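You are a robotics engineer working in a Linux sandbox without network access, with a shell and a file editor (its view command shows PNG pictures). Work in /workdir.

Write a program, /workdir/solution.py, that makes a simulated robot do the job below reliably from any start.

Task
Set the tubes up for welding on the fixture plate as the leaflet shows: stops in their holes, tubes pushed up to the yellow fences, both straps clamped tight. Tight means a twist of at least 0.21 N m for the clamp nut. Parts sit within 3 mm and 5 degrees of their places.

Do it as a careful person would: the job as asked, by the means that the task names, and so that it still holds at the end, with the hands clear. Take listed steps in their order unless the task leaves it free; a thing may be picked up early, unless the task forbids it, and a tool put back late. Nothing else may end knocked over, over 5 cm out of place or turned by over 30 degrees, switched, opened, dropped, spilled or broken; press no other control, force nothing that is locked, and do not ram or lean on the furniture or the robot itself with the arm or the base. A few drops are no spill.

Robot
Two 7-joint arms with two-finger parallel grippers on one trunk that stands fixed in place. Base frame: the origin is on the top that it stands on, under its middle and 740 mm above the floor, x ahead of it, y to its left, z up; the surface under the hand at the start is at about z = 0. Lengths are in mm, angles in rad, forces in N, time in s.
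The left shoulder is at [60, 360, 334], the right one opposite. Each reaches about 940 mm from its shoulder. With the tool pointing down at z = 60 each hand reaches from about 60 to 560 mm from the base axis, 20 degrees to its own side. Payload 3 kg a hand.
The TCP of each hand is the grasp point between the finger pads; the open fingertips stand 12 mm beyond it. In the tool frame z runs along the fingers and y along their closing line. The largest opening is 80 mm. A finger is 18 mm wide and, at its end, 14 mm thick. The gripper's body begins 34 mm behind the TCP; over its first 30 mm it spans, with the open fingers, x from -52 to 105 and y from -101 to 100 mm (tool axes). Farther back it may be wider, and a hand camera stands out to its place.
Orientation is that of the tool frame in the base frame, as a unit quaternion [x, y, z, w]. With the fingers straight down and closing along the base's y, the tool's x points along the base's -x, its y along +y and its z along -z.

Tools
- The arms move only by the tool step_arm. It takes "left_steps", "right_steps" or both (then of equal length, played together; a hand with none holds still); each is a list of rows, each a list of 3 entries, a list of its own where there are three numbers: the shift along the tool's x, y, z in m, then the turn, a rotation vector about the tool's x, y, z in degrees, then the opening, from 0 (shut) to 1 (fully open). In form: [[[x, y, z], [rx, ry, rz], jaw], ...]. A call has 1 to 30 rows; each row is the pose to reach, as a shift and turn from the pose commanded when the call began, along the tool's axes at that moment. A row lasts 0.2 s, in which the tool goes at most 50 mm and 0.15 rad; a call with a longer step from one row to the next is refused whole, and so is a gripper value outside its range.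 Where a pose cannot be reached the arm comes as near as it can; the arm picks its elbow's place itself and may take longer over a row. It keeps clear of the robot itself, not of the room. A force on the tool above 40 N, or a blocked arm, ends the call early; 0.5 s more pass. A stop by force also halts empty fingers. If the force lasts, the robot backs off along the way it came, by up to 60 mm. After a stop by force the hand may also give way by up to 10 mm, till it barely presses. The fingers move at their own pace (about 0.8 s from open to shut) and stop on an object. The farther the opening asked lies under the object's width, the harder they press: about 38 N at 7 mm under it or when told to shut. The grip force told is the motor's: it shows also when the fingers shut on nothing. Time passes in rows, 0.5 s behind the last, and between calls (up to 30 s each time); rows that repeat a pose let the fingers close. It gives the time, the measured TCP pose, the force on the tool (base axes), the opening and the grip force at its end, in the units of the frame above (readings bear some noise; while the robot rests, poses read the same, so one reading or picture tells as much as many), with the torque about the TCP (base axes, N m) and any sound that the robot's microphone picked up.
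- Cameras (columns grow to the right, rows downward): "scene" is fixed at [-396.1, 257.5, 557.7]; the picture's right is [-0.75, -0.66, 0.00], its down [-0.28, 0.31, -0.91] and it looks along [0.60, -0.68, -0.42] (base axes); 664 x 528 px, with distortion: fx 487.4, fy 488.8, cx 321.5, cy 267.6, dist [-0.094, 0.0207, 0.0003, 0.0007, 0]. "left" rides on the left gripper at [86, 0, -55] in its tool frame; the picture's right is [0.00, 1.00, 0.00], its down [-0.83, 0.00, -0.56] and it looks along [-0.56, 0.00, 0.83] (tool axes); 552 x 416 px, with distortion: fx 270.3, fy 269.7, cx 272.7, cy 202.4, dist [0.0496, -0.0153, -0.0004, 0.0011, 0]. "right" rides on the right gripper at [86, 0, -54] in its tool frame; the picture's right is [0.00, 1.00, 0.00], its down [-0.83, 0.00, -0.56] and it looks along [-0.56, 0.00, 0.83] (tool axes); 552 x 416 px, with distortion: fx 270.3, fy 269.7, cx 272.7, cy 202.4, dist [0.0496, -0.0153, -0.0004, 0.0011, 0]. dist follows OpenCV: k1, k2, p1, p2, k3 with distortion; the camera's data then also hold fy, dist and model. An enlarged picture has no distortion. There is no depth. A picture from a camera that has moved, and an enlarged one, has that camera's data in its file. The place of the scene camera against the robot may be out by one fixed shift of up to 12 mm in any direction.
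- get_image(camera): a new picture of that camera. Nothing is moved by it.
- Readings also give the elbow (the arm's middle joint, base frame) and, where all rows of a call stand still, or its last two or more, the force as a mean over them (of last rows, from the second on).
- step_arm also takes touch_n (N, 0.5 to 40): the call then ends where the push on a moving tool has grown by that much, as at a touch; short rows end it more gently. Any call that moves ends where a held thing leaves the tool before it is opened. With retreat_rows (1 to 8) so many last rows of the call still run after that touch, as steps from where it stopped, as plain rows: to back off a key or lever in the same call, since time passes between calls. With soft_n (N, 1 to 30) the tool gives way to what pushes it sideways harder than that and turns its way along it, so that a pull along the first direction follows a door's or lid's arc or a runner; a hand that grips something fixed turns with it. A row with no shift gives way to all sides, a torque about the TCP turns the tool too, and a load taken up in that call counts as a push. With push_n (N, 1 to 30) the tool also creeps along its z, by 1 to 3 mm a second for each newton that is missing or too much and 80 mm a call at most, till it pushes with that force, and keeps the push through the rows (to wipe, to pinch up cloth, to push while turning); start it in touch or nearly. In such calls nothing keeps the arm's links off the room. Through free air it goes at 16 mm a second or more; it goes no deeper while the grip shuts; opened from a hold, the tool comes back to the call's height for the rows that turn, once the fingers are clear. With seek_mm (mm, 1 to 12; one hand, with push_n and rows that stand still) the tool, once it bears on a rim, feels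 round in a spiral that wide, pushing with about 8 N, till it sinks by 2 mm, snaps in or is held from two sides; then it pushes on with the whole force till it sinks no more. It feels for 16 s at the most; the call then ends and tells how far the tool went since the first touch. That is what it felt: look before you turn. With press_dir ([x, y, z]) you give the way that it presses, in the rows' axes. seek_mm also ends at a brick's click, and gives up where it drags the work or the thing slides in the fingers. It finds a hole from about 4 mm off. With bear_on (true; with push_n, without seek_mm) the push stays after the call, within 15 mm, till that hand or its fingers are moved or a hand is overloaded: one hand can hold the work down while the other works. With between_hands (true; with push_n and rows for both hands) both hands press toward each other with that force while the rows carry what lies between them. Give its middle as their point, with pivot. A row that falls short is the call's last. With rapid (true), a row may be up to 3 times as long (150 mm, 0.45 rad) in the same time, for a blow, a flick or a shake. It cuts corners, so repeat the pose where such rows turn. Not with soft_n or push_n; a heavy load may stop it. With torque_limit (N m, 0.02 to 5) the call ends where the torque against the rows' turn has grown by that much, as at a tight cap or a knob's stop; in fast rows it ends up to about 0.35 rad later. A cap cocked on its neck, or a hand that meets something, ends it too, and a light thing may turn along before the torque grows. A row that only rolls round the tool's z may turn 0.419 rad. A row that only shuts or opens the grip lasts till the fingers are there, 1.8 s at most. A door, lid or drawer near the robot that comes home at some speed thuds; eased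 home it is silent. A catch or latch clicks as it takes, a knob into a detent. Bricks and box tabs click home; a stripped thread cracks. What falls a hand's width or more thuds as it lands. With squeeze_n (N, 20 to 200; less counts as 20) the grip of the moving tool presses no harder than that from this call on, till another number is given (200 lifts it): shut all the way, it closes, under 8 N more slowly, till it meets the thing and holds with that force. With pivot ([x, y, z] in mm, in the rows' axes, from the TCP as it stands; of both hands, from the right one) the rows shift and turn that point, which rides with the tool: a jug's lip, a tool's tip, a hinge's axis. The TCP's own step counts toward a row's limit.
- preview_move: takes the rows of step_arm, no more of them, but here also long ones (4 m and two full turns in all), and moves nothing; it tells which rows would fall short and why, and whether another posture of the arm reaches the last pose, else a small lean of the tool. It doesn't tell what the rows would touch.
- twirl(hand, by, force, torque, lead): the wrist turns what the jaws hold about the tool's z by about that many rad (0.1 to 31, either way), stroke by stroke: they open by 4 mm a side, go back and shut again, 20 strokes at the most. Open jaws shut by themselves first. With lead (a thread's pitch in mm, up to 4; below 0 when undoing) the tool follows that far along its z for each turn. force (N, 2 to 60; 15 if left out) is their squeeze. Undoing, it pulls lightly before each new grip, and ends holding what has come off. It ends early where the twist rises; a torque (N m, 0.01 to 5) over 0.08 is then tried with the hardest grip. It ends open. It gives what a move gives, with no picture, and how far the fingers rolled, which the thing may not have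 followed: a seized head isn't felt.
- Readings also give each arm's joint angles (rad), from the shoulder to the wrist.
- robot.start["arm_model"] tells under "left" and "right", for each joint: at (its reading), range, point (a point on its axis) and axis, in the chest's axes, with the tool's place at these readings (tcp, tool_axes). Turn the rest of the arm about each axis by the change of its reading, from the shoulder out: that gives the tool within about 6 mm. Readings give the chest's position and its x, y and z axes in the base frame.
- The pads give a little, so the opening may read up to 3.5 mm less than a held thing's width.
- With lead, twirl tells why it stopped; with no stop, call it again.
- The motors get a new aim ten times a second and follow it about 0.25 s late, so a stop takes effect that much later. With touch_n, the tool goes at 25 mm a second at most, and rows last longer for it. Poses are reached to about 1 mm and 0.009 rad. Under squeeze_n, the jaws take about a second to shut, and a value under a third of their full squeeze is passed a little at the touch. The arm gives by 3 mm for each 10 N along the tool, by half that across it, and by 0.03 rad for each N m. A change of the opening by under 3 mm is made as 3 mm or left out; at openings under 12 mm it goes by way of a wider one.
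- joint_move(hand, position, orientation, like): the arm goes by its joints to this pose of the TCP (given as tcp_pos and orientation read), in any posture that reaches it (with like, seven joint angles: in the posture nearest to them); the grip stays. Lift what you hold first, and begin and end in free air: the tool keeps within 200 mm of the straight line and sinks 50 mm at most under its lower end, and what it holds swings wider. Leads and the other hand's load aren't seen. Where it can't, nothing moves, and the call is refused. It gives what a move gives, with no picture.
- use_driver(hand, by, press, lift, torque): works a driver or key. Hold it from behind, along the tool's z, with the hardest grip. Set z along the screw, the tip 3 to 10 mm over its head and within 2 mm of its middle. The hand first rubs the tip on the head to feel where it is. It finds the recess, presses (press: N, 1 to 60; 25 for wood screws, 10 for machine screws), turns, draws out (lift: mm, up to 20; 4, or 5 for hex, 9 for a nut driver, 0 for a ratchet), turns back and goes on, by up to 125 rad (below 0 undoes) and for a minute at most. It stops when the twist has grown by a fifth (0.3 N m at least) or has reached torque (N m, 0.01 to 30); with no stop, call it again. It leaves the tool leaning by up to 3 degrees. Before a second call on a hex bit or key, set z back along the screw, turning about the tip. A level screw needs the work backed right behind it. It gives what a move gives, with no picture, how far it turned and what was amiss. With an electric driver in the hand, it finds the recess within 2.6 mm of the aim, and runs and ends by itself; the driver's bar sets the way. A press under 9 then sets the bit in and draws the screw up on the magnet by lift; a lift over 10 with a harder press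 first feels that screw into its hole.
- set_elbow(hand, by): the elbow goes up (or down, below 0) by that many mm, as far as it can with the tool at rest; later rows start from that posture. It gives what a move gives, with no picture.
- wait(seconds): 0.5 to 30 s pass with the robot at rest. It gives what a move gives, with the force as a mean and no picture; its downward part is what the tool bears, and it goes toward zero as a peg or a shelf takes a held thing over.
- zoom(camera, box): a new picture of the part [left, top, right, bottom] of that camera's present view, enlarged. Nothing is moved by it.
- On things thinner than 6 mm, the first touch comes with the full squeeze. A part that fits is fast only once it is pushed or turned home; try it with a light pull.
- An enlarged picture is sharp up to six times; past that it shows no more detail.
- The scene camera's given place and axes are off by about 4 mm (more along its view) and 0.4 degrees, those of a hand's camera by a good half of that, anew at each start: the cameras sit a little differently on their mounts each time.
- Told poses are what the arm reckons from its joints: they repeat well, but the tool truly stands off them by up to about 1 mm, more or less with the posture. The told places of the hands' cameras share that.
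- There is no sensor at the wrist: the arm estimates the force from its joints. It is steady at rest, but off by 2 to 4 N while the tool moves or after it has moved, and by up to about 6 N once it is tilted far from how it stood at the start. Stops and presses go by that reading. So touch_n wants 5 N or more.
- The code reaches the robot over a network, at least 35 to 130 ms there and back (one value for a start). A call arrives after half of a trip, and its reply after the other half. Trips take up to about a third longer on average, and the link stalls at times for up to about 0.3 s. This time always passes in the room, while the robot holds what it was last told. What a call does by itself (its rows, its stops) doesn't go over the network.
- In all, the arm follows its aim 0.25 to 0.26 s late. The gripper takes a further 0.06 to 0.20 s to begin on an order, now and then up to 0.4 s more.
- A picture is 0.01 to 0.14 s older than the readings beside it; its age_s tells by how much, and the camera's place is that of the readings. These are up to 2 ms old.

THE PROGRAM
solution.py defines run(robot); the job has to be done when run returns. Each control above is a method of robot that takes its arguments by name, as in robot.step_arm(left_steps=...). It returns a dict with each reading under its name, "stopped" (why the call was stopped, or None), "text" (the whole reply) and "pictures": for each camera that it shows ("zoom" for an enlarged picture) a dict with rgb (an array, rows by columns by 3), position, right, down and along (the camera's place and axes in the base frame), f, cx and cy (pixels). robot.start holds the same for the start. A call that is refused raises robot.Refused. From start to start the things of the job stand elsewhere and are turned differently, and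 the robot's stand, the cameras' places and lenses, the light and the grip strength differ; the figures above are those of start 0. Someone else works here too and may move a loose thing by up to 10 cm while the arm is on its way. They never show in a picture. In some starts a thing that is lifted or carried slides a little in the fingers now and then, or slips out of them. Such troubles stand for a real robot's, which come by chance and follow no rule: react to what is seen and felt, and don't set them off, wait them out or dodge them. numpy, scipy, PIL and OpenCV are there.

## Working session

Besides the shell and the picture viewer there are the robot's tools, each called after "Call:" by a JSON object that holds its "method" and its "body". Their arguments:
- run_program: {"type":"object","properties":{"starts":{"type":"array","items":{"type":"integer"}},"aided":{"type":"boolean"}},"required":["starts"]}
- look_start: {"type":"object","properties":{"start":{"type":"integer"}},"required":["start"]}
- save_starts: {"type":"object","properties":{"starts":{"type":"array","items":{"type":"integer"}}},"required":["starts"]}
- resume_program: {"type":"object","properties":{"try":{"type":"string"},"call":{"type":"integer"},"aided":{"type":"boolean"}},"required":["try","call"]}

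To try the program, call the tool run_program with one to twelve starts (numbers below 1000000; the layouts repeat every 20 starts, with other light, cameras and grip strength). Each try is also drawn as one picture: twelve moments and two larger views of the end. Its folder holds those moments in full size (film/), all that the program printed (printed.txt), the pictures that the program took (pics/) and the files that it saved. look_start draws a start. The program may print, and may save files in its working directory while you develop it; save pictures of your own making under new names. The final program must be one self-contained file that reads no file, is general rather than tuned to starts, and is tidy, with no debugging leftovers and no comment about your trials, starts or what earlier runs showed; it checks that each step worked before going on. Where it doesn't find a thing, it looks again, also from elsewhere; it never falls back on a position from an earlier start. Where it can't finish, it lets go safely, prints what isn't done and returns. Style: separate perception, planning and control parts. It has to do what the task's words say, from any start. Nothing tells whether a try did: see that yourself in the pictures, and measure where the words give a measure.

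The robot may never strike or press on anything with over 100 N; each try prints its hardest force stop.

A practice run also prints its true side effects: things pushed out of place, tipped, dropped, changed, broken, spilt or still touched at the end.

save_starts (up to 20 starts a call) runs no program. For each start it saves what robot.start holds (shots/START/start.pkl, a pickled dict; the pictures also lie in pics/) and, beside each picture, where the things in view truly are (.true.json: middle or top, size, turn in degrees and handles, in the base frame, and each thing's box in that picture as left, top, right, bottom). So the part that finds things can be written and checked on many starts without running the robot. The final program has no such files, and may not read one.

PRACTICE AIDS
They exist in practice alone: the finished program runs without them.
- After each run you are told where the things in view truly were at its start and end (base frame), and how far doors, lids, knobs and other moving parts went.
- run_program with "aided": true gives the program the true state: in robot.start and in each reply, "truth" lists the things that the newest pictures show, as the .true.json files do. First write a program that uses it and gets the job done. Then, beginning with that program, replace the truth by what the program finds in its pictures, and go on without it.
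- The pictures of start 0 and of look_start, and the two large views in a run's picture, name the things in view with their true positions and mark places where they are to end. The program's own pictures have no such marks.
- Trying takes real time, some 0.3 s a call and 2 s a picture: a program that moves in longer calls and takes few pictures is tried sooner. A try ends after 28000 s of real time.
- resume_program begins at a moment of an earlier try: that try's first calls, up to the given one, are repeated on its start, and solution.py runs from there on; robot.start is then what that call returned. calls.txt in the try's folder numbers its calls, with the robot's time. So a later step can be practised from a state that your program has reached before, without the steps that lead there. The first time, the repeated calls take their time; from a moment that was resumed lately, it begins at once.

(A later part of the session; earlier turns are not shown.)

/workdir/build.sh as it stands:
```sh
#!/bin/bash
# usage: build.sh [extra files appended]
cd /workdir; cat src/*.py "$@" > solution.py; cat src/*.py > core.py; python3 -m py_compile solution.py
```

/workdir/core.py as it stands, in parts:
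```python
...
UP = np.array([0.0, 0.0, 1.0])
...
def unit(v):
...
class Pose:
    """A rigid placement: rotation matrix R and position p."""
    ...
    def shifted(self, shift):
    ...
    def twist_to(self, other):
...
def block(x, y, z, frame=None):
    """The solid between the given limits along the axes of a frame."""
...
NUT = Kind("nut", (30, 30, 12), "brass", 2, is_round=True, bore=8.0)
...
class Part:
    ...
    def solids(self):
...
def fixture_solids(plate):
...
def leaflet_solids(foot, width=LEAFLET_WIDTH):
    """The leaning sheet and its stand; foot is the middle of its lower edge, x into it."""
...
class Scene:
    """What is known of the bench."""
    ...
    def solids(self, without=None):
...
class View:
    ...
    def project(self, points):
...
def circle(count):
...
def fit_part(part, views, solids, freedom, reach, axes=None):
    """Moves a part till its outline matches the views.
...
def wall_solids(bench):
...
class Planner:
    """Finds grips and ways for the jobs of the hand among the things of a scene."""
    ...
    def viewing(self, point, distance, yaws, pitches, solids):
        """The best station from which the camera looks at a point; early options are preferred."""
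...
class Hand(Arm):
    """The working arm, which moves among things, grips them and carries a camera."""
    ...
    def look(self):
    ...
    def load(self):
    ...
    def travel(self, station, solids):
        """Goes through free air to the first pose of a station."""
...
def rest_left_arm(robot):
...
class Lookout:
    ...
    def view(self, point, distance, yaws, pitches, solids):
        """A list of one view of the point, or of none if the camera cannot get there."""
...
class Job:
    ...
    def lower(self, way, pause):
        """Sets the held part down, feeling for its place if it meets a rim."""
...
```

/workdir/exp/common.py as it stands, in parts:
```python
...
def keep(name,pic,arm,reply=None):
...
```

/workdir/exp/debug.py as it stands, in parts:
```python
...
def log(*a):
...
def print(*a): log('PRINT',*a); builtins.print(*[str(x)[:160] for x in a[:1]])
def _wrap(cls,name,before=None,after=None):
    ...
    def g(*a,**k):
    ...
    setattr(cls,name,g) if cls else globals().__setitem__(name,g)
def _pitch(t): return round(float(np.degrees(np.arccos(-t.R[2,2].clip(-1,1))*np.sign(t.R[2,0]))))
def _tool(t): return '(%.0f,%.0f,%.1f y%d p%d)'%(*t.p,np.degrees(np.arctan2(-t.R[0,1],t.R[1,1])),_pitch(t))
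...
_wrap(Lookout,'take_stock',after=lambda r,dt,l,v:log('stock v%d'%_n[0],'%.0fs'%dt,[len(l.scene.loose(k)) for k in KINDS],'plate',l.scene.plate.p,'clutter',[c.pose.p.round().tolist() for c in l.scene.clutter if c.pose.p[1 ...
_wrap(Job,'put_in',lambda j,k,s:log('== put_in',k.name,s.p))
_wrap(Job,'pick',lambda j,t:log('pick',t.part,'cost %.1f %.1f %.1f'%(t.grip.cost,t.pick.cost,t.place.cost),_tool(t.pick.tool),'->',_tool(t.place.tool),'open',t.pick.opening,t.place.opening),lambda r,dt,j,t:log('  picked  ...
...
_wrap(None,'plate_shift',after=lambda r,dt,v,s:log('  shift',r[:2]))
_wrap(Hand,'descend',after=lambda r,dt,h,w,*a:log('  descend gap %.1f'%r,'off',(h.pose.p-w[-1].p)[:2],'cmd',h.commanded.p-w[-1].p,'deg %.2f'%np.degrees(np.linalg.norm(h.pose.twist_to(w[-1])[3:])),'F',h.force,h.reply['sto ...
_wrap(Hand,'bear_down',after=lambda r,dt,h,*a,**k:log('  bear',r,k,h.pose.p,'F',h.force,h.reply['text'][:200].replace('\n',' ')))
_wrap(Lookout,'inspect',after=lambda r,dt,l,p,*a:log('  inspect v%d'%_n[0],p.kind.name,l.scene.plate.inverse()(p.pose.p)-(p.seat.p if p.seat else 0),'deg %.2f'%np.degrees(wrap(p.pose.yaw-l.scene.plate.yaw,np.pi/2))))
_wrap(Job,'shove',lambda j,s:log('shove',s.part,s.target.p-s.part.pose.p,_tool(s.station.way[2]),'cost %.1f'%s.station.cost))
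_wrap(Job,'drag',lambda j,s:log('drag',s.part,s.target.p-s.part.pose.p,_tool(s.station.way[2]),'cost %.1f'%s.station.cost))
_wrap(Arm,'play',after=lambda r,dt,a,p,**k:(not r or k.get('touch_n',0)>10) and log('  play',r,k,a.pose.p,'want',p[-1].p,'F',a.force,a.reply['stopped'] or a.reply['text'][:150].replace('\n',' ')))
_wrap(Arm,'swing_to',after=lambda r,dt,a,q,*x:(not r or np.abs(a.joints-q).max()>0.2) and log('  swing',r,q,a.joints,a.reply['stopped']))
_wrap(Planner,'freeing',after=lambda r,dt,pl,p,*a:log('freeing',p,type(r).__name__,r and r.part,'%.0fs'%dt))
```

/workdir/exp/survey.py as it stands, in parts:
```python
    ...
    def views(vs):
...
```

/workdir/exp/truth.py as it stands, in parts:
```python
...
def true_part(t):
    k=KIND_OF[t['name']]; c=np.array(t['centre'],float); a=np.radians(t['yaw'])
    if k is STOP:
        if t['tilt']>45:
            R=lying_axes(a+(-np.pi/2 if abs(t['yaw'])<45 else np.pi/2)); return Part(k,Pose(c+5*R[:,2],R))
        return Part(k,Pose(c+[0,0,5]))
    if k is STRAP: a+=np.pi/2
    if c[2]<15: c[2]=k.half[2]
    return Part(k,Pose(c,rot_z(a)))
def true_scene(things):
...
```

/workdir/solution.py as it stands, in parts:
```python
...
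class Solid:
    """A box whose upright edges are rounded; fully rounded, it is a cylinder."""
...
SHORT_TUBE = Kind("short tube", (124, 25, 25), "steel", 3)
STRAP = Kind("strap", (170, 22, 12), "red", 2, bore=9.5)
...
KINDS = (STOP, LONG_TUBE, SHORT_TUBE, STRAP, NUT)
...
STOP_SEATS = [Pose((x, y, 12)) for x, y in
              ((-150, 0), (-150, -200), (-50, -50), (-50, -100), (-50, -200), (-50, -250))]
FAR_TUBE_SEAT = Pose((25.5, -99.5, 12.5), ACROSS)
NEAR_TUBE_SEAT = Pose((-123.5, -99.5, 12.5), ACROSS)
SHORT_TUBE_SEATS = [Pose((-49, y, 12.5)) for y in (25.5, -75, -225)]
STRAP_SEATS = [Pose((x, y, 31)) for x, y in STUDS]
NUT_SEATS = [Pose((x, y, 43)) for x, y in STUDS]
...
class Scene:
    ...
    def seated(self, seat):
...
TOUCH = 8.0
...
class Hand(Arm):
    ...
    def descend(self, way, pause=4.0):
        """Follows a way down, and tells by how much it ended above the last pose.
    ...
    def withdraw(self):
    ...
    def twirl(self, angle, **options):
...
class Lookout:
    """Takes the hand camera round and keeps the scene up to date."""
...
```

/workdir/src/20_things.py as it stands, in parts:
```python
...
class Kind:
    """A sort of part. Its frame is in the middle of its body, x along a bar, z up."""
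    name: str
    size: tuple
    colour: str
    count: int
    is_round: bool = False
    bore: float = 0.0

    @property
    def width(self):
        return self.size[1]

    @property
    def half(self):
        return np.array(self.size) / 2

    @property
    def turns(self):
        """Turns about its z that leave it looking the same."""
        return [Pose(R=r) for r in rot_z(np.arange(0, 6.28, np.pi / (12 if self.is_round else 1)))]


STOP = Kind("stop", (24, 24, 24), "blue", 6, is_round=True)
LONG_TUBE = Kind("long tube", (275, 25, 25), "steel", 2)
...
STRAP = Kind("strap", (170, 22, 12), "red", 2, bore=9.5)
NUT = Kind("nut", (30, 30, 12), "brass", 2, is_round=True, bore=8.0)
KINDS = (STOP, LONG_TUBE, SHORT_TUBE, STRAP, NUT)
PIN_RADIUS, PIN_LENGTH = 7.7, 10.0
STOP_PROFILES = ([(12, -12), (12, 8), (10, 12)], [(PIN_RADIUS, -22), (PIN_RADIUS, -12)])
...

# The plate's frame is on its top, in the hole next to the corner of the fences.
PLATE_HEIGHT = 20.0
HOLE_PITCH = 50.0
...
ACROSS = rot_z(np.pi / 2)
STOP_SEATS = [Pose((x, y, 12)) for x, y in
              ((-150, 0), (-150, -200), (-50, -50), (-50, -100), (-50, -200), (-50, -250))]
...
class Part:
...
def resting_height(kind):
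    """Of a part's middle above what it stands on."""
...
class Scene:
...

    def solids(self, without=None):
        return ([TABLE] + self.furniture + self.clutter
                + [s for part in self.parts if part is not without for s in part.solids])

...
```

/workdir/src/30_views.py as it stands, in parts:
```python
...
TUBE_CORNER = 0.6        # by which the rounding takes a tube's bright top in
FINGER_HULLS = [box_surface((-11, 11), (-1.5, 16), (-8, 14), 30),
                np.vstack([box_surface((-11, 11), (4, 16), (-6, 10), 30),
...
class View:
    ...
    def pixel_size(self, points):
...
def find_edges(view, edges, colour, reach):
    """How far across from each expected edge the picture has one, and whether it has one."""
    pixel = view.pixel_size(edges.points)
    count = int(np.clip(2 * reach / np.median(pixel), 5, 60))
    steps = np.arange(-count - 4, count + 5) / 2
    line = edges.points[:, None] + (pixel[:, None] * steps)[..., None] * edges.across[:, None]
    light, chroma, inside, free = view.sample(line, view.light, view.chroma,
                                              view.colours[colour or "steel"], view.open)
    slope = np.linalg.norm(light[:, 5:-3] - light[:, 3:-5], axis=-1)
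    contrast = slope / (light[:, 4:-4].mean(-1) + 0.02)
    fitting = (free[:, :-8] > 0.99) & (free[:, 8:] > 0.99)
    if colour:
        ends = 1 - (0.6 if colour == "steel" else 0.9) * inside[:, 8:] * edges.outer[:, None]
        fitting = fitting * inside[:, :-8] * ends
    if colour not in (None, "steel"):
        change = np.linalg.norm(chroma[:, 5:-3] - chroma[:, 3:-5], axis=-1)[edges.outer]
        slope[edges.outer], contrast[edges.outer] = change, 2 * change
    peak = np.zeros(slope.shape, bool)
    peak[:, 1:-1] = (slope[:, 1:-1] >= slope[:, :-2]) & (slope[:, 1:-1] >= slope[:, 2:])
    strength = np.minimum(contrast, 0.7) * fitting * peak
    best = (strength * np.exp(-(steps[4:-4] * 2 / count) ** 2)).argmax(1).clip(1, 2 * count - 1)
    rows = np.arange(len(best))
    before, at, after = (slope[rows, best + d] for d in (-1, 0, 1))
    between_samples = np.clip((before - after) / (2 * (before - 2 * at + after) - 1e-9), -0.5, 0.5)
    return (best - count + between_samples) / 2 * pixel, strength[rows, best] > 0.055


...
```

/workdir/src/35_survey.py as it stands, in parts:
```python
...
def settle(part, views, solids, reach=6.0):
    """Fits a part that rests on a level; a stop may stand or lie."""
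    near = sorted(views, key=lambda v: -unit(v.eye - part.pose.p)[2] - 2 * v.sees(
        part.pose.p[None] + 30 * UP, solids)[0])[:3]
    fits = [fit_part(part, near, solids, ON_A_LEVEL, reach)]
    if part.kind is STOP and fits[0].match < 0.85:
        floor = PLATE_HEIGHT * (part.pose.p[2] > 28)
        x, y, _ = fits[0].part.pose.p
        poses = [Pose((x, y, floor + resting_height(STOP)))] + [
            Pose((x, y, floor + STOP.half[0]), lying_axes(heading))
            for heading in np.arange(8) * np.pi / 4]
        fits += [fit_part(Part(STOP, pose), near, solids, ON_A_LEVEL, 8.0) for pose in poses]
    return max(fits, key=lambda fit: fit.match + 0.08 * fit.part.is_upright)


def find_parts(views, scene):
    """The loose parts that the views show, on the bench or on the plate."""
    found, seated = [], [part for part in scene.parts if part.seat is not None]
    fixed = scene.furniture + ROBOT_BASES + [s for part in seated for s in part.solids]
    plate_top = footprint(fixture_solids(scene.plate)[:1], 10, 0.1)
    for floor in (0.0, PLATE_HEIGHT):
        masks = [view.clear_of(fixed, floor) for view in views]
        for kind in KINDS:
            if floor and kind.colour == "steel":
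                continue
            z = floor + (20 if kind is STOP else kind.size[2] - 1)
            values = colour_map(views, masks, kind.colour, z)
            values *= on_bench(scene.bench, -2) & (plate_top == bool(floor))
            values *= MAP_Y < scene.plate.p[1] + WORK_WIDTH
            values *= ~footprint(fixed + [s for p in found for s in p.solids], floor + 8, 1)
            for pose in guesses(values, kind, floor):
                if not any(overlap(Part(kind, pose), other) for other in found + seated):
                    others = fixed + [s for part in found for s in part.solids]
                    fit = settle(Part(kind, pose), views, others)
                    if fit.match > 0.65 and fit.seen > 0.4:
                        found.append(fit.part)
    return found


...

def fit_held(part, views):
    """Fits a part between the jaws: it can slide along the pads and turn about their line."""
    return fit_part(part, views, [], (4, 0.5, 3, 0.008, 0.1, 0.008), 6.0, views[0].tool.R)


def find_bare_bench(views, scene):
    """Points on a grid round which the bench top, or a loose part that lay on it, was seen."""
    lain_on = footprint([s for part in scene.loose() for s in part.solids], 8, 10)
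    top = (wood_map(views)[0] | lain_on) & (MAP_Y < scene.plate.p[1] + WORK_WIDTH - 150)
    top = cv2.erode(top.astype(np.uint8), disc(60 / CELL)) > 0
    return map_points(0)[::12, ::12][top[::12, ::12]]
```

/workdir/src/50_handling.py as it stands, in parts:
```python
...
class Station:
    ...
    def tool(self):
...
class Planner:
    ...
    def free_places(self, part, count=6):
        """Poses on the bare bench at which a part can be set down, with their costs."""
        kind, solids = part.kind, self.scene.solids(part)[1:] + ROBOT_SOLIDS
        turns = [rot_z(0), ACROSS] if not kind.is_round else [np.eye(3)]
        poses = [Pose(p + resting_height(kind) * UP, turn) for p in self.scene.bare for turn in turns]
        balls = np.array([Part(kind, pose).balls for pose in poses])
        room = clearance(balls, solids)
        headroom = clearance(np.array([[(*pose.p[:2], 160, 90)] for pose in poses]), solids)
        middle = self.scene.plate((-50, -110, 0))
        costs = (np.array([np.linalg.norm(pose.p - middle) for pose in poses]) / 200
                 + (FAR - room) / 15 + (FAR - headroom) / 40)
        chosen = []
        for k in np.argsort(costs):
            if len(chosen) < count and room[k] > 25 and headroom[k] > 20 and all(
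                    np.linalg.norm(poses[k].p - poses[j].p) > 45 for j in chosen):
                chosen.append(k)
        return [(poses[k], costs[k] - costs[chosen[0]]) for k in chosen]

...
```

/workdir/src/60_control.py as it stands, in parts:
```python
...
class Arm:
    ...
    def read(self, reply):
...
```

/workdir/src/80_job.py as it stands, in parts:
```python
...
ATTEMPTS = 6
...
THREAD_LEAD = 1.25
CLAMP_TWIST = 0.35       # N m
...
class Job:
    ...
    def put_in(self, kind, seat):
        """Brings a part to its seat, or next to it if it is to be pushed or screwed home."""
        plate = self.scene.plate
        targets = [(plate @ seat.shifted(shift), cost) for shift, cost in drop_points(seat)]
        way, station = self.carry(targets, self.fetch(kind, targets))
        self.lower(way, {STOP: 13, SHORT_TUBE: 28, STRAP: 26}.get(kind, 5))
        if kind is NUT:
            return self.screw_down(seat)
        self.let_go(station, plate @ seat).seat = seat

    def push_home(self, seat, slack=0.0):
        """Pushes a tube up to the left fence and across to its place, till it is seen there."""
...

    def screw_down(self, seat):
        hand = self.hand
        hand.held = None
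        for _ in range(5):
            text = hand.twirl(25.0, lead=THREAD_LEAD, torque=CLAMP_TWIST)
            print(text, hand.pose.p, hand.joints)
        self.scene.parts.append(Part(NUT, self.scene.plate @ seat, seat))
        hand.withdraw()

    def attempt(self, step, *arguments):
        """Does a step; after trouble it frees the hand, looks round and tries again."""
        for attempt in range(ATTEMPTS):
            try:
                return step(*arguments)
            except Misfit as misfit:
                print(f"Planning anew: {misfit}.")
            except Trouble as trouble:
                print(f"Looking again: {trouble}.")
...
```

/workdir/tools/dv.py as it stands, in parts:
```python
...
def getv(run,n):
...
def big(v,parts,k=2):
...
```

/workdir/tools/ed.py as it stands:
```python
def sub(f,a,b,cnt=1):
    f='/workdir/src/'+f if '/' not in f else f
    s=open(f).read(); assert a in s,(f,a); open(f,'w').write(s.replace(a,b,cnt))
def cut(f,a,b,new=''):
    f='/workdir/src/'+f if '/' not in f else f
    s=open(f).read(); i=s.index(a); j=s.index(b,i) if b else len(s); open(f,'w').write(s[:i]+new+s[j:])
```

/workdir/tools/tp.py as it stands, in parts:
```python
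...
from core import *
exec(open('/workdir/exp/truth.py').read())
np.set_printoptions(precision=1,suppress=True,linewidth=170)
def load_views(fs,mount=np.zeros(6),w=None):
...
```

View /workdir/runs/023_start9/film.png

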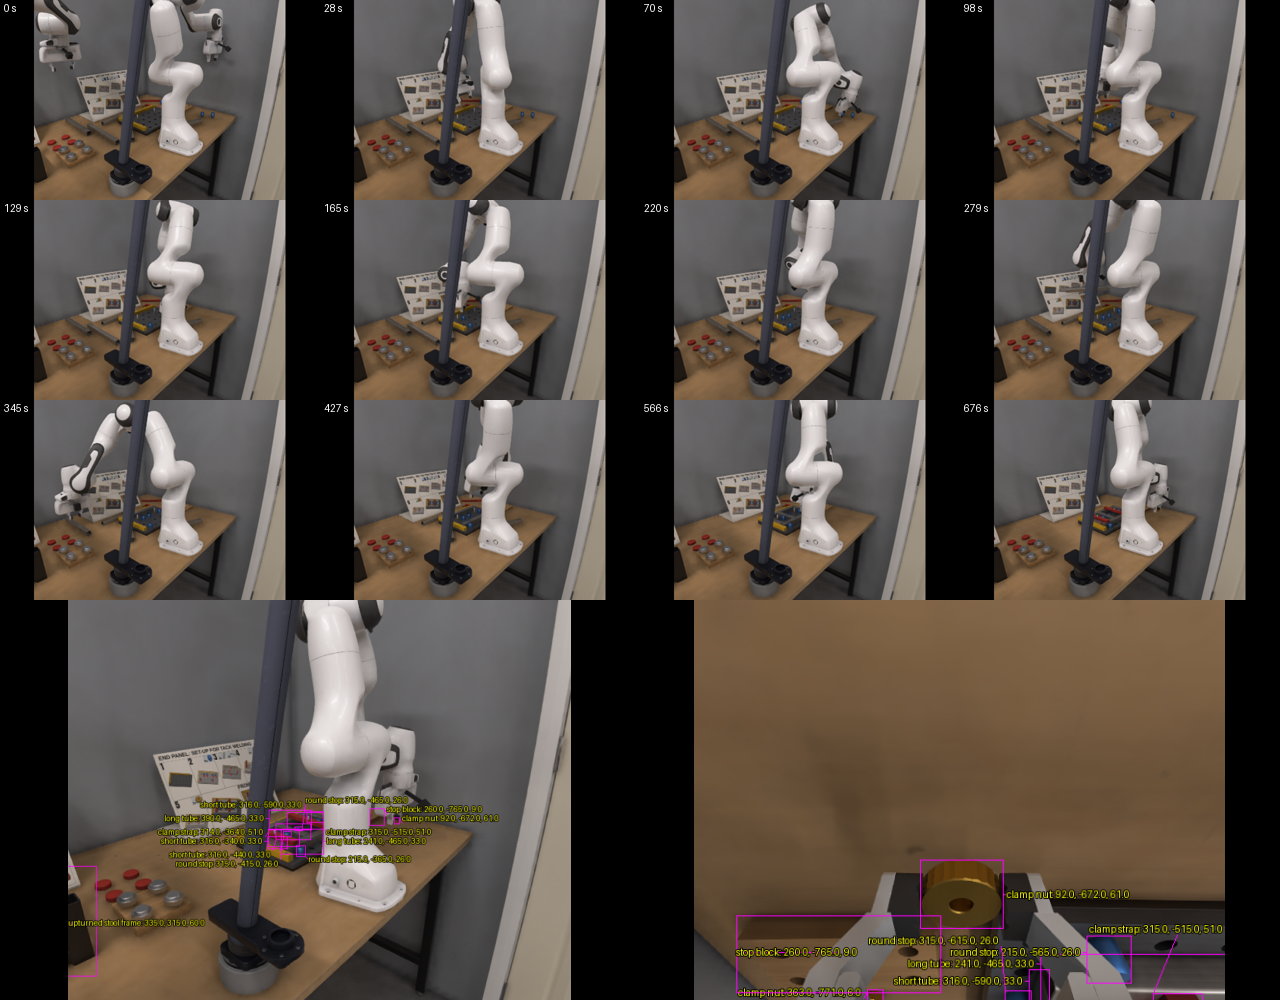

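```bash
cd /workdir; export OMP_NUM_THREADS=1 OPENBLAS_NUM_THREADS=1; python3 - <<'E'
import sys; sys.path.insert(0,'/workdir/tools')
from dv import *
def crop(v,p,k=6,r=50):
    im=big(v,[(p,(0,255,0))],k); u=((v.project(p.pose.p)+0.5)*k).astype(int); im=np.pad(im,((r*k,r*k),(r*k,r*k),(0,0)))
    return (im[u[1]:u[1]+2*r*k,u[0]:u[0]+2*r*k]*1.5).clip(0,255).astype(np.uint8)
ims=[]
v=getv('023',49); p=[p for p in v.parts if p.kind is NUT and p.pose.p[0]>450][0]; ims.append(crop(v,p,5,50))
v=getv('023',50); ims.append(crop(v,v.held,5,50))
v=getv('023',18); ims.append(crop(v,v.held,4,62)[:496,:496]); ims[-1]=cv2.resize(ims[-1],(500,500))
v=getv('023',17); p=min(v.parts,key=lambda p:np.linalg.norm(p.pose.p[:2]-(206,-658))); p.pose.p[:2]=(206,-658); ims.append(crop(v,p,5,50))
cv2.imwrite('/workdir/v/t.png',np.vstack([np.hstack(ims[:2]),np.hstack(ims[2:])]))
E
```

```text
(no output)
```

View /workdir/v/t.png

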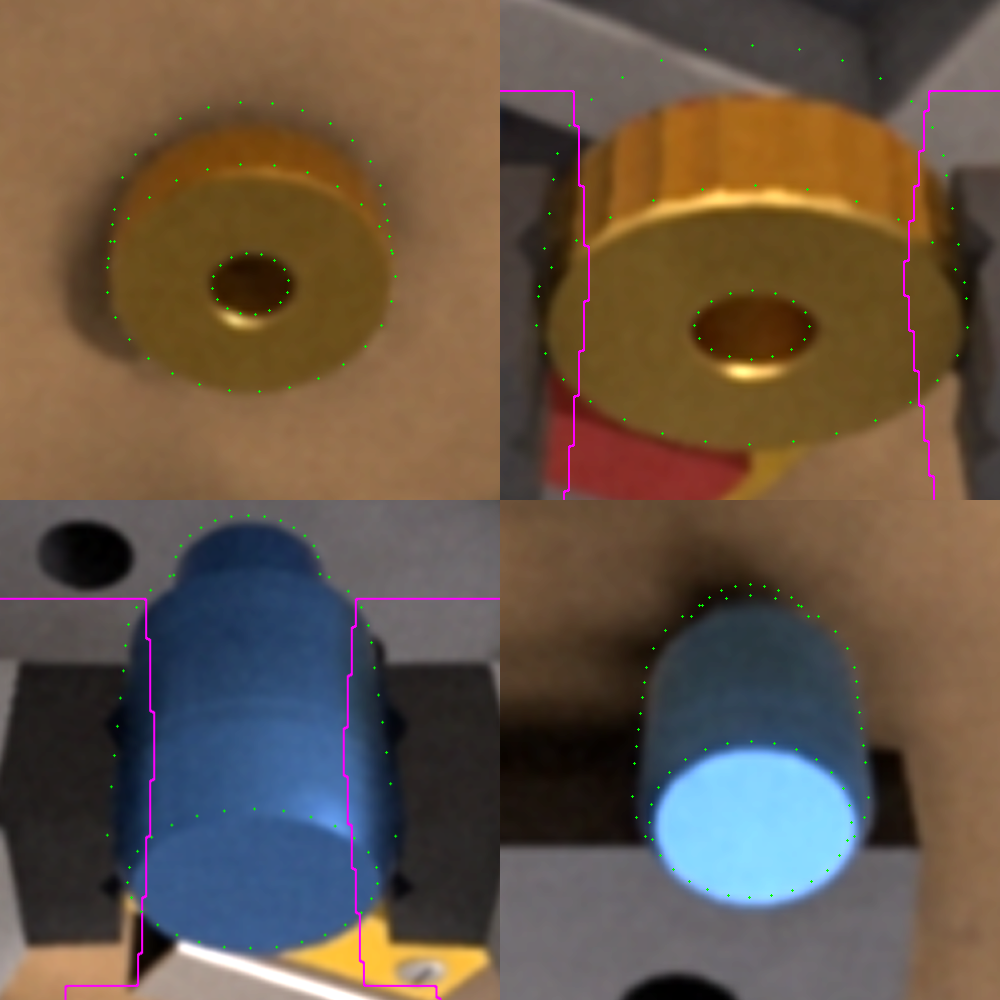

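```bash
cd /workdir; cat > exp/probe_shape.py <<'E'
exec_=None
def run(robot):
    rest_left_arm(robot); H=Hand(robot); sc=Scene(Pose((365,-365,20))); sc.bench=((-50,750),(-900,600))
    sc.furniture=fixture_solids(sc.plate)+wall_solids(sc.bench)+leaflet_solids(Pose((549,-419,0)))+[block((-2000,2000),(-2000,2000),(0,36))]
    P=Planner(sc)
    for name,pt,yaws in (('stop',(81,-729,17),(0,-30,30,-60,-90)),('nut',(363,-771,6),(-120,180,-150,-90))):
        for k,pitches in enumerate(((-40,-35,-30,-25),(34,))):
            st=P.viewing(np.array(pt,float),220,yaws,pitches,sc.solids())
            if not st: print('none',name,k); continue
            H.travel(st,sc.solids()); v=H.look(); u=v.project(np.array(pt,float)); b=np.r_[u-(46,35),u+(46,35)].round().astype(int).tolist()
            d=robot.zoom(camera='right',box=b); keep('%s%d'%(name,k),d['pictures']['zoom'],H)
E
./build.sh exp/common.py exp/probe_shape.py
```

```text
(no output)
```

Call:
{"method": "run_program", "body": {"starts": [9]}}

```text
start 9: the program ran to its end; ended at 21 s after 15 calls; force stops 0; side effects: none; picture: runs/024_start9/film.png
truly, at the start (base frame, mm): long tube middle [557.0, -107.0, 13.0], turned 180.0 degrees; long tube middle [370.0, -154.0, 13.0], turned -1.0 degrees; short tube middle [247.0, -250.0, 13.0], turned -36.0 degrees; short tube middle [468.0, -286.0, 13.0], turned 89.0 degrees; short tube middle [68.0, -589.0, 13.0], turned -111.0 degrees; round stop middle [165.0, -483.0, 17.0], turned 49.0 degrees; round stop middle [81.0, -729.0, 17.0], turned 127.0 degrees; round stop middle [23.0, -763.0, 17.0], turned -98.0 degrees; round stop middle [106.0, -461.0, 17.0], turned -175.0 degrees; round stop middle [448.0, -754.0, 17.0], turned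 -128.0 degrees; round stop middle [206.0, -658.0, 17.0], turned 21.0 degrees; clamp strap middle [558.0, -759.0, 6.0], turned -46.0 degrees; clamp strap middle [439.0, -654.0, 6.0], turned -88.0 degrees; clamp nut middle [363.0, -771.0, 6.0], turned -110.0 degrees; clamp nut middle [497.0, -608.0, 6.0], turned 85.0 degrees; rubber glide middle [486.0, -6.0, 6.0], turned -90.0 degrees
truly, at the end (base frame, mm): long tube middle [557.0, -107.0, 13.0], turned 180.0 degrees; long tube middle [370.0, -154.0, 13.0], turned -1.0 degrees; short tube middle [247.0, -250.0, 13.0], turned -36.0 degrees; short tube middle [468.0, -286.0, 13.0], turned 89.0 degrees; short tube middle [68.0, -589.0, 13.0], turned -111.0 degrees; round stop middle [81.0, -729.0, 17.0], turned 127.0 degrees; round stop middle [23.0, -763.0, 17.0], turned -98.0 degrees; round stop middle [448.0, -754.0, 17.0], turned -128.0 degrees; round stop middle [206.0, -658.0, 17.0], turned 21.0 degrees; clamp strap middle [558.0, -759.0, 6.0], turned -46.0 degrees; clamp strap middle [439.0, -654.0, 6.0], turned -88.0 degrees; clamp nut middle [363.0, -771.0, 6.0], turned -110.0 degrees; clamp nut middle [497.0, -608.0, 6.0], turned 85.0 degrees; stop block middle [260.0, -765.0, 9.0], turned -90.0 degrees; upturned stool frame middle [335.0, 315.0, 60.0], turned -90.0 degrees; feet leaflet middle [629.0, 315.0, 133.0], turned -90.0 degrees
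```

```bash
cd /workdir; ls runs/024_start9/*.pkl; python3 - <<'E'
import sys; sys.path.insert(0,'/workdir/tools')
from dv import *
mount=getv('023',18).d['mount']; print(mount)
ims=[]
for name,c,H in (('stop',(81,-729,0),36),('nut',(363,-771,0),14)):
  for k in (0,1):
    try: v=load_views([f'/workdir/runs/024_start9/{name}{k}.pkl'],mount,np.array([.2,-.3]))[0]
    except FileNotFoundError: ims.append(np.zeros((500,660,3),np.uint8)); continue
    im=cv2.resize((v.rgb[:,:,::-1]*1.6).clip(0,255).astype(np.uint8),None,fx=1.2,fy=1.2,interpolation=cv2.INTER_CUBIC)
    prof=[(7.7,0),(7.7,11),(12,11),(12,30.5),(10,34.5)] if name=='stop' else [(9,0),(15,4),(15,11.3),(14.3,12),(4.2,12)]
    for r,z in prof:
        for u in (v.project(circle(40)*r+c+z*UP)+.5)*1.2-.5: cv2.circle(im,(int(u[0]+.5),int(u[1]+.5)),1,(0,255,0),-1)
    ims.append(cv2.resize(im,(660,500))); print(v.eye-c)
cv2.imwrite('/workdir/v/t.png',np.vstack([np.hstack(ims[:2]),np.hstack(ims[2:])]))
E
```

```text
runs/024_start9/nut0.pkl
runs/024_start9/nut1.pkl
runs/024_start9/stop0.pkl
runs/024_start9/stop1.pkl
[-2.4 -1.4  0.4  0.   0.  -0. ]
[-212.3   -1.8   77. ]
[ -0.2  -2.3 237.5]
[101.4 179.1  84.8]
[ -0.1   1.1 226.7]
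```

View /workdir/v/t.png

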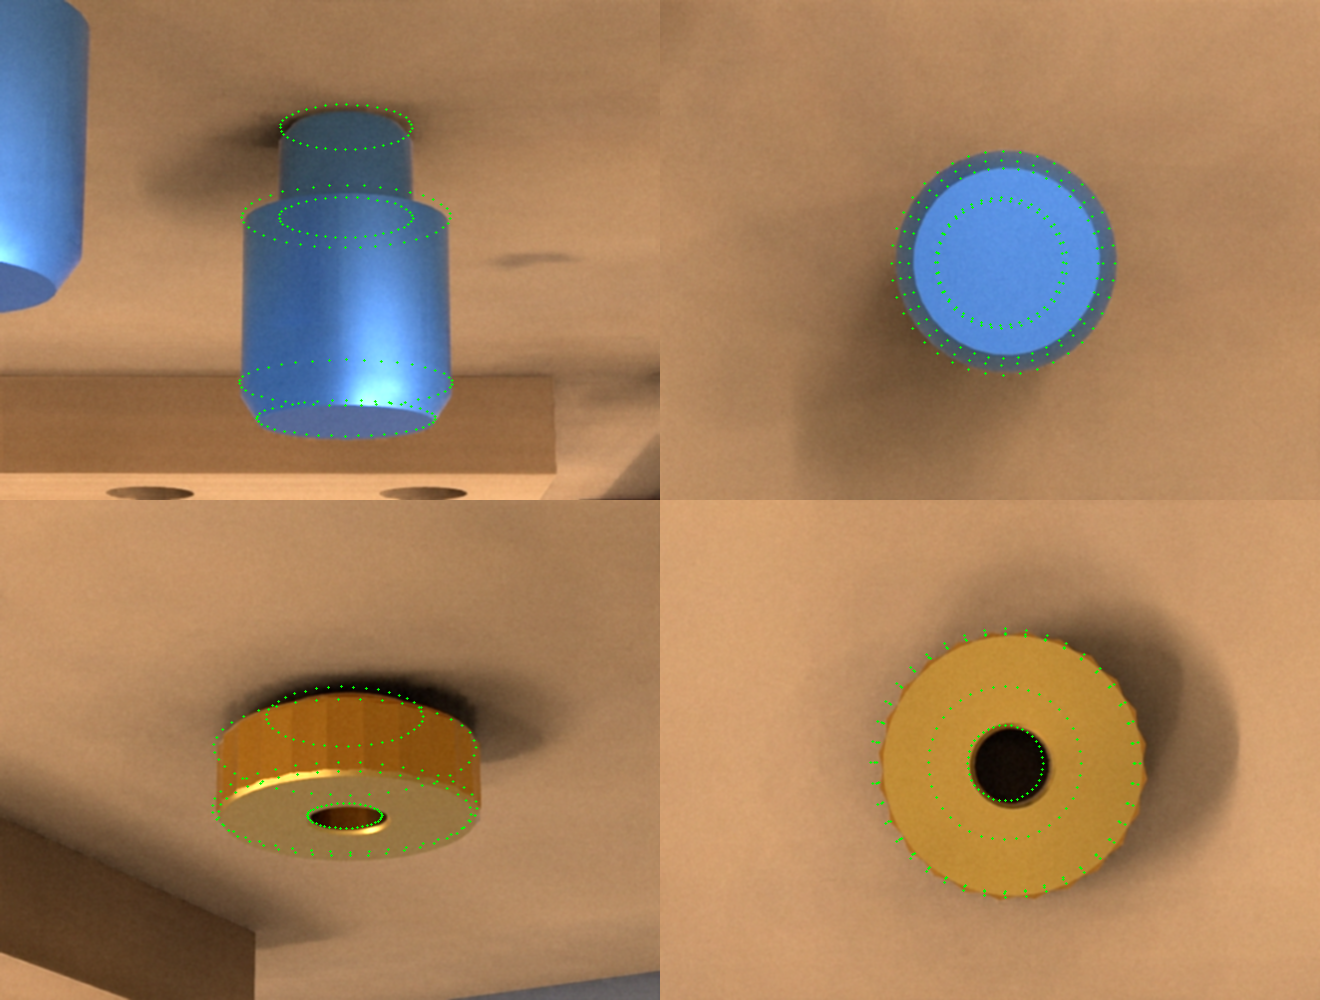

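```bash
cd /workdir; export OMP_NUM_THREADS=1 OPENBLAS_NUM_THREADS=1; python3 - <<'E'
exec(open('tools/ed.py').read())
sub('20_things.py','Kind("stop", (24, 24, 24)','Kind("stop", (24, 24, 23)')
sub('20_things.py','is_round=True, bore=8.0','is_round=True, bore=8.6')
cut('20_things.py','PIN_RADIUS, PIN_LENGTH =','\n# The plate','''PIN_RADIUS, PIN_LENGTH = 7.7, 11.5
STOP_PROFILES = ([(12, -11.5), (12, 8.5), (10, 11.5)], [(PIN_RADIUS, -23), (PIN_RADIUS, -11.5)])
NUT_PROFILE = [(14.8, -2), (14.8, 5.3), (14.2, 6)]       # of its knurled disc, above a hub
''')
sub('20_things.py','STOP_SEATS = [Pose((x, y, 12))','STOP_SEATS = [Pose((x, y, 11.5))')
sub('20_things.py','''    def solids(self, without=None):''','''    @property
    def floor(self):
        """The level of the bench top, as the hand camera has it."""
        return self.plate.p[2] - PLATE_HEIGHT

    def solids(self, without=None):''')
sub('35_survey.py','''        floor = PLATE_HEIGHT * (part.pose.p[2] > 28)
''','''        floor = part.pose.p[2] - (resting_height(STOP) if part.is_upright else STOP.half[0])
''')
sub('35_survey.py','''    for floor in (0.0, PLATE_HEIGHT):
''','''    for on_plate in (False, True):
        floor = scene.floor + on_plate * PLATE_HEIGHT
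''')
sub('35_survey.py','if floor and kind.colour','if on_plate and kind.colour')
sub('35_survey.py','plate_top == bool(floor)','plate_top == on_plate')
cut('35_survey.py','def fit_held','def find_bare_bench','''def fit_held(part, views):
    """Fits a part between the jaws: it can slide along the pads and turn about their line.

    One picture tells its distance poorly, so the part is taken to sit as it was gripped,
    or nearly, unless it has clearly slid.
    """
    axes = views[0].tool.R
    firm, slid = (fit_part(part, views, [], (shift, 0.5, shift, 0.008, turn, 0.008), 6.0, axes)
                  for shift, turn in ((0.8, 0.01), (4.0, 0.1)))
    gap = firm.part.pose.twist_to(slid.part.pose)
    has_slid = np.linalg.norm(gap[:3]) > 2.5 or np.linalg.norm(gap[3:]) > 0.035
    return slid if has_slid or slid.match > firm.match + 0.2 else firm


''')
sub('50_handling.py','poses = [Pose(p + resting_height(kind) * UP, turn) for p in self.scene.bare for turn in turns]','''lift = (self.scene.floor + resting_height(kind)) * UP
        poses = [Pose(p + lift, turn) for p in self.scene.bare for turn in turns]''')
sub('exp/truth.py',"c+5*R[:,2]","c+5.75*R[:,2]") if 0 else None
s=open('exp/truth.py').read().replace('c+5*R[:,2]','c+5.75*R[:,2]').replace('c+[0,0,5]','c*[1,1,0]+[0,0,23]'); open('exp/truth.py','w').write(s)
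E
./build.sh; python3 - <<'E'
import sys; sys.path.insert(0,'/workdir/tools')
from dv import *
T=true_scene(pickle.load(open('/workdir/data/9/things.pkl','rb')))
for n in (13,15,17,19,21,23,49):
    v=getv('023',n); p=min(T.parts,key=lambda p:np.linalg.norm(p.pose.p[:2]-v.tool.p[:2])); p=Part(p.kind,p.pose.shifted(.55*UP))
    f=settle(p,[v],[]); print(n,p.kind.name,'%.2f'%f.match,f.part.pose.p-p.pose.p,'along %.1f'%((f.part.pose.p-p.pose.p)@unit((p.pose.p-v.eye)*(1,1,0))))
for n in (14,16,18,20,22,24,26,31,36,38,40,46,48,50):
    v=getv('023',n); p=v.held
    if p.kind is STOP: p.pose=p.pose@Pose((0,0,1))
    f=fit_held(p,[v]); g=fit_part(p,[v],[],(4,.5,4,.008,.1,.008),6,v.tool.R); print(n,p.kind.name,'%.2f'%f.match,(f.part.pose.p-p.pose.p)@v.tool.R,'%.2f'%g.match,(g.part.pose.p-p.pose.p)@v.tool.R)
E
```

```text
13 stop 0.80 [-0.5 -0.1 -0. ] along -0.5
15 stop 0.86 [-0.2 -0.4 -0. ] along -0.2
17 stop 0.68 [-0.4  0.5  0. ] along 0.5
19 stop 0.70 [-0.1  0.6 -0. ] along 0.6
21 stop 0.74 [-0.7  0.1 -0. ] along 0.7
23 stop 1.00 [-0.  0. -0.] along -0.0
49 nut 1.00 [-0.8 -0.5 -0. ] along -0.5
14 stop 0.82 [-0.3  0.  -0.1] 0.86 [-1.5  0.   0.5]
16 stop 0.93 [-0.1 -0.   0.1] 0.89 [-1.8  0.1  1. ]
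18 stop 1.00 [-2.5  0.2  1.3] 1.00 [-2.5  0.2  1.3]
20 stop 1.00 [-0.1  0.1  0.3] 1.00 [-1.9  0.2  1.4]
22 stop 0.93 [-0.2  0.1 -0.2] 0.93 [-0.1  0.1 -0.3]
24 stop 0.64 [-1.6  0.1  1. ] 0.64 [-1.6  0.1  1. ]
26 long tube 0.94 [-0.  -0.1 -0.3] 0.84 [-0.   0.  -1.6]
31 long tube 0.79 [-0.  -0.2 -0.3] 0.81 [ 0.  -0.  -1.7]
36 short tube 1.00 [ 2.3 -0.  -1.7] 1.00 [ 2.3 -0.  -1.7]
38 short tube 0.94 [ 0.2 -0.  -0.1] 1.00 [ 0.7  0.1 -1.5]
40 short tube 0.88 [ 0.4 -0.   0.2] 1.00 [ 1.4  0.1 -1.3]
46 strap 1.00 [-0.1 -0.2  0.2] 1.00 [-0.2 -0.2  0.3]
48 strap 1.00 [ 0.2 -0.  -0.4] 1.00 [ 0.3 -0.  -0.6]
50 nut 0.88 [-0.3  0.1 -0.4] 0.94 [-0.   0.1 -0.8]
```

```bash
cd /workdir; export OMP_NUM_THREADS=1 OPENBLAS_NUM_THREADS=1; python3 - <<'E'
exec(open('tools/ed.py').read())
cut('35_survey.py','    One picture tells its distance','def find_bare_bench','''    One picture tells its distance poorly, so unless it has clearly slid, the part is taken
    to sit as it was gripped, or a little lower.
    """
    closing = views[0].tool.R[:, 1]
    across = unit(np.cross(closing, UP))
    axes = np.c_[across, closing, np.cross(across, closing)]
    firm, slid = (fit_part(part, views, [], freedom, 6.0, axes) for freedom in
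                  ((0.6, 0.5, 1.2, 0.008, 0.01, 0.008), (4, 0.5, 4, 0.008, 0.1, 0.008)))
    gap = firm.part.pose.twist_to(slid.part.pose)
    has_slid = np.linalg.norm(gap[:3]) > 4 or np.linalg.norm(gap[3:]) > 0.04
    return slid if has_slid or slid.match > firm.match + 0.2 else firm


''')
sub('30_views.py','''    pixel = view.pixel_size(edges.points)
    count''','''    pixel = np.maximum(view.pixel_size(edges.points), SOFT_OUTLINE * (colour == "blue"))
    count''')
sub('30_views.py','FINGER_HULLS =','SOFT_OUTLINE = 0.7       # over which the sheen on a stop blurs its outline\nFINGER_HULLS =')
sub('20_things.py','([(12, -11.5), (12, 8.5), (10, 11.5)], [(PIN_RADIUS, -23), (PIN_RADIUS, -11.5)])','([(11.7, -11.5), (11.7, 8.5), (10, 11.5)], [(7.3, -23), (7.3, -11.5)])')
E
./build.sh; cat > /tmp/t1.py <<'E'
import sys; sys.path.insert(0,'/workdir/tools')
from dv import *
T=true_scene(pickle.load(open('/workdir/data/9/things.pkl','rb')))
for n in (13,15,17,19,21,23,49):
    v=getv('023',n); p=min(T.parts,key=lambda p:np.linalg.norm(p.pose.p[:2]-v.tool.p[:2])); p=Part(p.kind,p.pose.shifted(.55*UP))
    f=settle(p,[v],[]); print(n,p.kind.name,'%.2f'%f.match,f.part.pose.p-p.pose.p,'along %.1f'%((f.part.pose.p-p.pose.p)@unit((p.pose.p-v.eye)*(1,1,0))))
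for n in (14,16,18,20,22,24,26,36,38,46,50):
    v=getv('023',n); p=v.held
    if p.kind is STOP: p.pose=p.pose@Pose((0,0,1))
    f=fit_held(p,[v]); g=fit_part(p,[v],[],(4,.5,4,.008,.1,.008),6,v.tool.R); print(n,p.kind.name,'%.2f'%f.match,(f.part.pose.p-p.pose.p)@v.tool.R,'%.2f'%g.match,(g.part.pose.p-p.pose.p)@v.tool.R)
E
python3 /tmp/t1.py; python3 tools/tp.py 3 26 38 30
```

```text
13 stop 1.00 [-0.5 -0.1 -0. ] along -0.5
15 stop 0.92 [-0.4 -0.4 -0. ] along -0.4
17 stop 0.82 [-0.5  0.5  0. ] along 0.5
19 stop 0.90 [-0.1  0.6 -0. ] along 0.6
21 stop 0.84 [-0.7  0.1 -0. ] along 0.7
23 stop 1.00 [-0.1  0.  -0. ] along -0.1
49 nut 1.00 [-0.8 -0.5 -0. ] along -0.5
14 stop 0.93 [-0.2  0.1 -0.2] 0.97 [-1.1  0.2  0.3]
16 stop 1.00 [-0.1  0.   0.1] 0.93 [-1.2  0.1  0.7]
18 stop 1.00 [-0.1  0.1 -0. ] 1.00 [-1.8  0.1  0.9]
20 stop 1.00 [-0.1  0.2  0.3] 1.00 [-1.1  0.3  0.9]
22 stop 0.97 [ 0.   0.2 -0.3] 0.97 [ 0.6  0.2 -0.7]
24 stop 0.64 [-0.3  0.   0.3] 0.71 [-1.4 -0.   0.9]
26 long tube 0.88 [ 0.  -0.1 -0.4] 0.84 [-0.   0.  -1.6]
36 short tube 0.87 [ 0.3 -0.1  0.4] 1.00 [ 2.3 -0.  -1.7]
38 short tube 1.00 [ 0.1  0.  -0.1] 1.00 [ 0.7  0.1 -1.5]
46 strap 1.00 [-0.1 -0.2  0.2] 1.00 [-0.2 -0.2  0.3]
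50 nut 0.88 [-0.1  0.1 -0.5] 0.94 [-0.   0.1 -0.8]
3 t 5 11 3 n 0.35 plate [-0.4 -0.2  0.2] wall 5.0 back -6 blk [-1.4  0.9] leaf [([-1, -136], 139), ([0, -3], 428)]  err 1.6 clutter []
26 t 2 8 3 n 0.41 plate [-0.3  1.  -0.2] wall 6.4 back -5 blk [-0.4  2.7] leaf [([-13, 695], 252), ([2, 3], 424)]  err 2.3 clutter []
38 t 2 8 3 n 0.48 plate [-0.6  0.7  0.4] wall 6.0 back -6 blk [-0.8  2.1] leaf [([0, 1], 422), ([-3, -116], 186)]  err 1.9 clutter []
30 t 2 7 2 n 0.36 plate [ 0.1 -0.  -0.1] wall 5.6 back -4 blk [0.1 2.3] leaf [([0, -114], 188), ([3, -2], 430)]  err 1.4 clutter []
```

```bash
cd /workdir; python3 - <<'E'
exec(open('tools/ed.py').read())
cut('80_job.py','    def screw_down','    def attempt','''    def screw_down(self, seat):
        hand = self.hand
        hand.held = None
        for by in (6.3, 25, 25, 12):
            text = hand.twirl(by, lead=THREAD_LEAD, torque=CLAMP_TWIST)
            print("twirl", text[text.index("right_tcp_pos"):].replace("\\n", " "))
        self.scene.parts.append(Part(NUT, self.scene.plate @ seat, seat))
        hand.withdraw()

''')
sub('80_job.py','''        self.lower(way, {STOP: 13, SHORT_TUBE: 28, STRAP: 26}.get(kind, 5))
        if kind is NUT:
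            return self.screw_down(seat)
''','''        if kind is NUT:
            self.hand.descend(way[:-1] + [way[-1].shifted(-4 * UP)], 8)
            return self.screw_down(seat)
        self.lower(way, {STOP: 15, SHORT_TUBE: 28, STRAP: 26}.get(kind, 5))
''')
s=open('exp/debug.py').read()
s=s.replace("_wrap(Job,'put_in',lambda j,k,s:log('== put_in',k.name,s.p))","""_SEATS=STOP_SEATS+[FAR_TUBE_SEAT,NEAR_TUBE_SEAT]+SHORT_TUBE_SEATS+STRAP_SEATS+NUT_SEATS
def _dump(j):
    sc=j.scene; P=lambda p:(p.p,p.R); S=lambda l:[(P(s.pose),s.half,s.rounding) for s in l]
    return dict(plate=P(sc.plate),furniture=S(sc.furniture),clutter=S(sc.clutter),bench=sc.bench,bare=sc.bare,mount=j.hand.mount,wood=j.hand.wood,clock=j.hand.reply.get('clock'),
        parts=[(KINDS.index(p.kind),P(p.pose),p.seat and [s is p.seat for s in _SEATS].index(True)) for p in sc.parts])
def _load(j,d):
    sc=j.scene; S=lambda l:[Solid(Pose(*p),h,r) for p,h,r in l]
    sc.plate=Pose(*d['plate']); sc.furniture=S(d['furniture']); sc.clutter=S(d['clutter']); sc.bench=d['bench']; sc.bare=d['bare']; j.hand.mount=d['mount']; j.hand.wood=d['wood']
    sc.parts=[Part(KINDS[k],Pose(*p),None if s is None else _SEATS[s]) for k,p,s in d['parts']]
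_ck=[0]
def _checkpoint(j,k,s):
    _ck[0]+=1; log('== put_in',k.name,s.p,'ck%d'%_ck[0]); pickle.dump(_dump(j),open('ck%d.pkl'%_ck[0],'wb'))
_wrap(Job,'put_in',_checkpoint)
if 'CHECKPOINT' in globals():
    import base64
    Lookout.first_survey=lambda l:_load(_J[0],pickle.loads(base64.b64decode(CHECKPOINT)))
    rest_left_arm=lambda robot:None""")
s=s.replace("a.reply['stopped'] or a.reply['text'][:150].replace('\\n',' ')","_why(a)").replace("h.reply['stopped'] or ''","_why(h)").replace("h.reply['text'][:200].replace('\\n',' ')","_why(h)")
s=s.replace("def _pitch","def _why(a): return re.sub(r'stopped |\\(right hand\\)|; the commanded pose.*|the force on the tool ','',a.reply['stopped'] or '')[:170]+' '.join(re.findall(r'[^\\n]*out of reach[^\\n]*',a.reply['text']))[:150]\ndef _pitch")
s=s.replace("log('  play',r,k,a.pose.p","log('  play',r,a.pose.p").replace("(not r or k.get('touch_n',0)>10) and","((not r and 'push_n' not in k and k.get('touch_n')!=TOUCH) or k.get('touch_n',0)>10) and")
open('exp/debug.py','w').write(s)
sub('80_job.py','''        for attempt in range(ATTEMPTS):
''','''        for attempt in range(ATTEMPTS):
''')
sub('80_job.py','''        plate = self.scene.plate
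        targets''','''        if self.scene.seated(seat):
            return
        plate = self.scene.plate
        targets''')
E
cat > tools/resume.py <<'E'
# usage: resume.py RUN_startS CK [extras] -> builds solution.py that resumes at a checkpoint; prints the call number
import sys,glob,pickle,base64,subprocess
d=glob.glob('/workdir/runs/%s*'%sys.argv[1])[0]; raw=open(d+'/ck%s.pkl'%sys.argv[2],'rb').read(); clock=pickle.loads(raw)['clock']
open('/tmp/ck.py','w').write('\nCHECKPOINT=%r\n'%base64.b64encode(raw))
subprocess.run(['./build.sh','/tmp/ck.py','exp/debug.py']+sys.argv[3:],cwd='/workdir')
L=[l.split() for l in open(d+'/calls.txt') if l[0].isdigit()]
print(d.split('/')[-1],'call',[l for l in L if float(l[1])<=clock+0.051 and l[3] not in('get_image','zoom','preview_move')][-1])
E
./build.sh exp/debug.py
```

```text
(no output)
```

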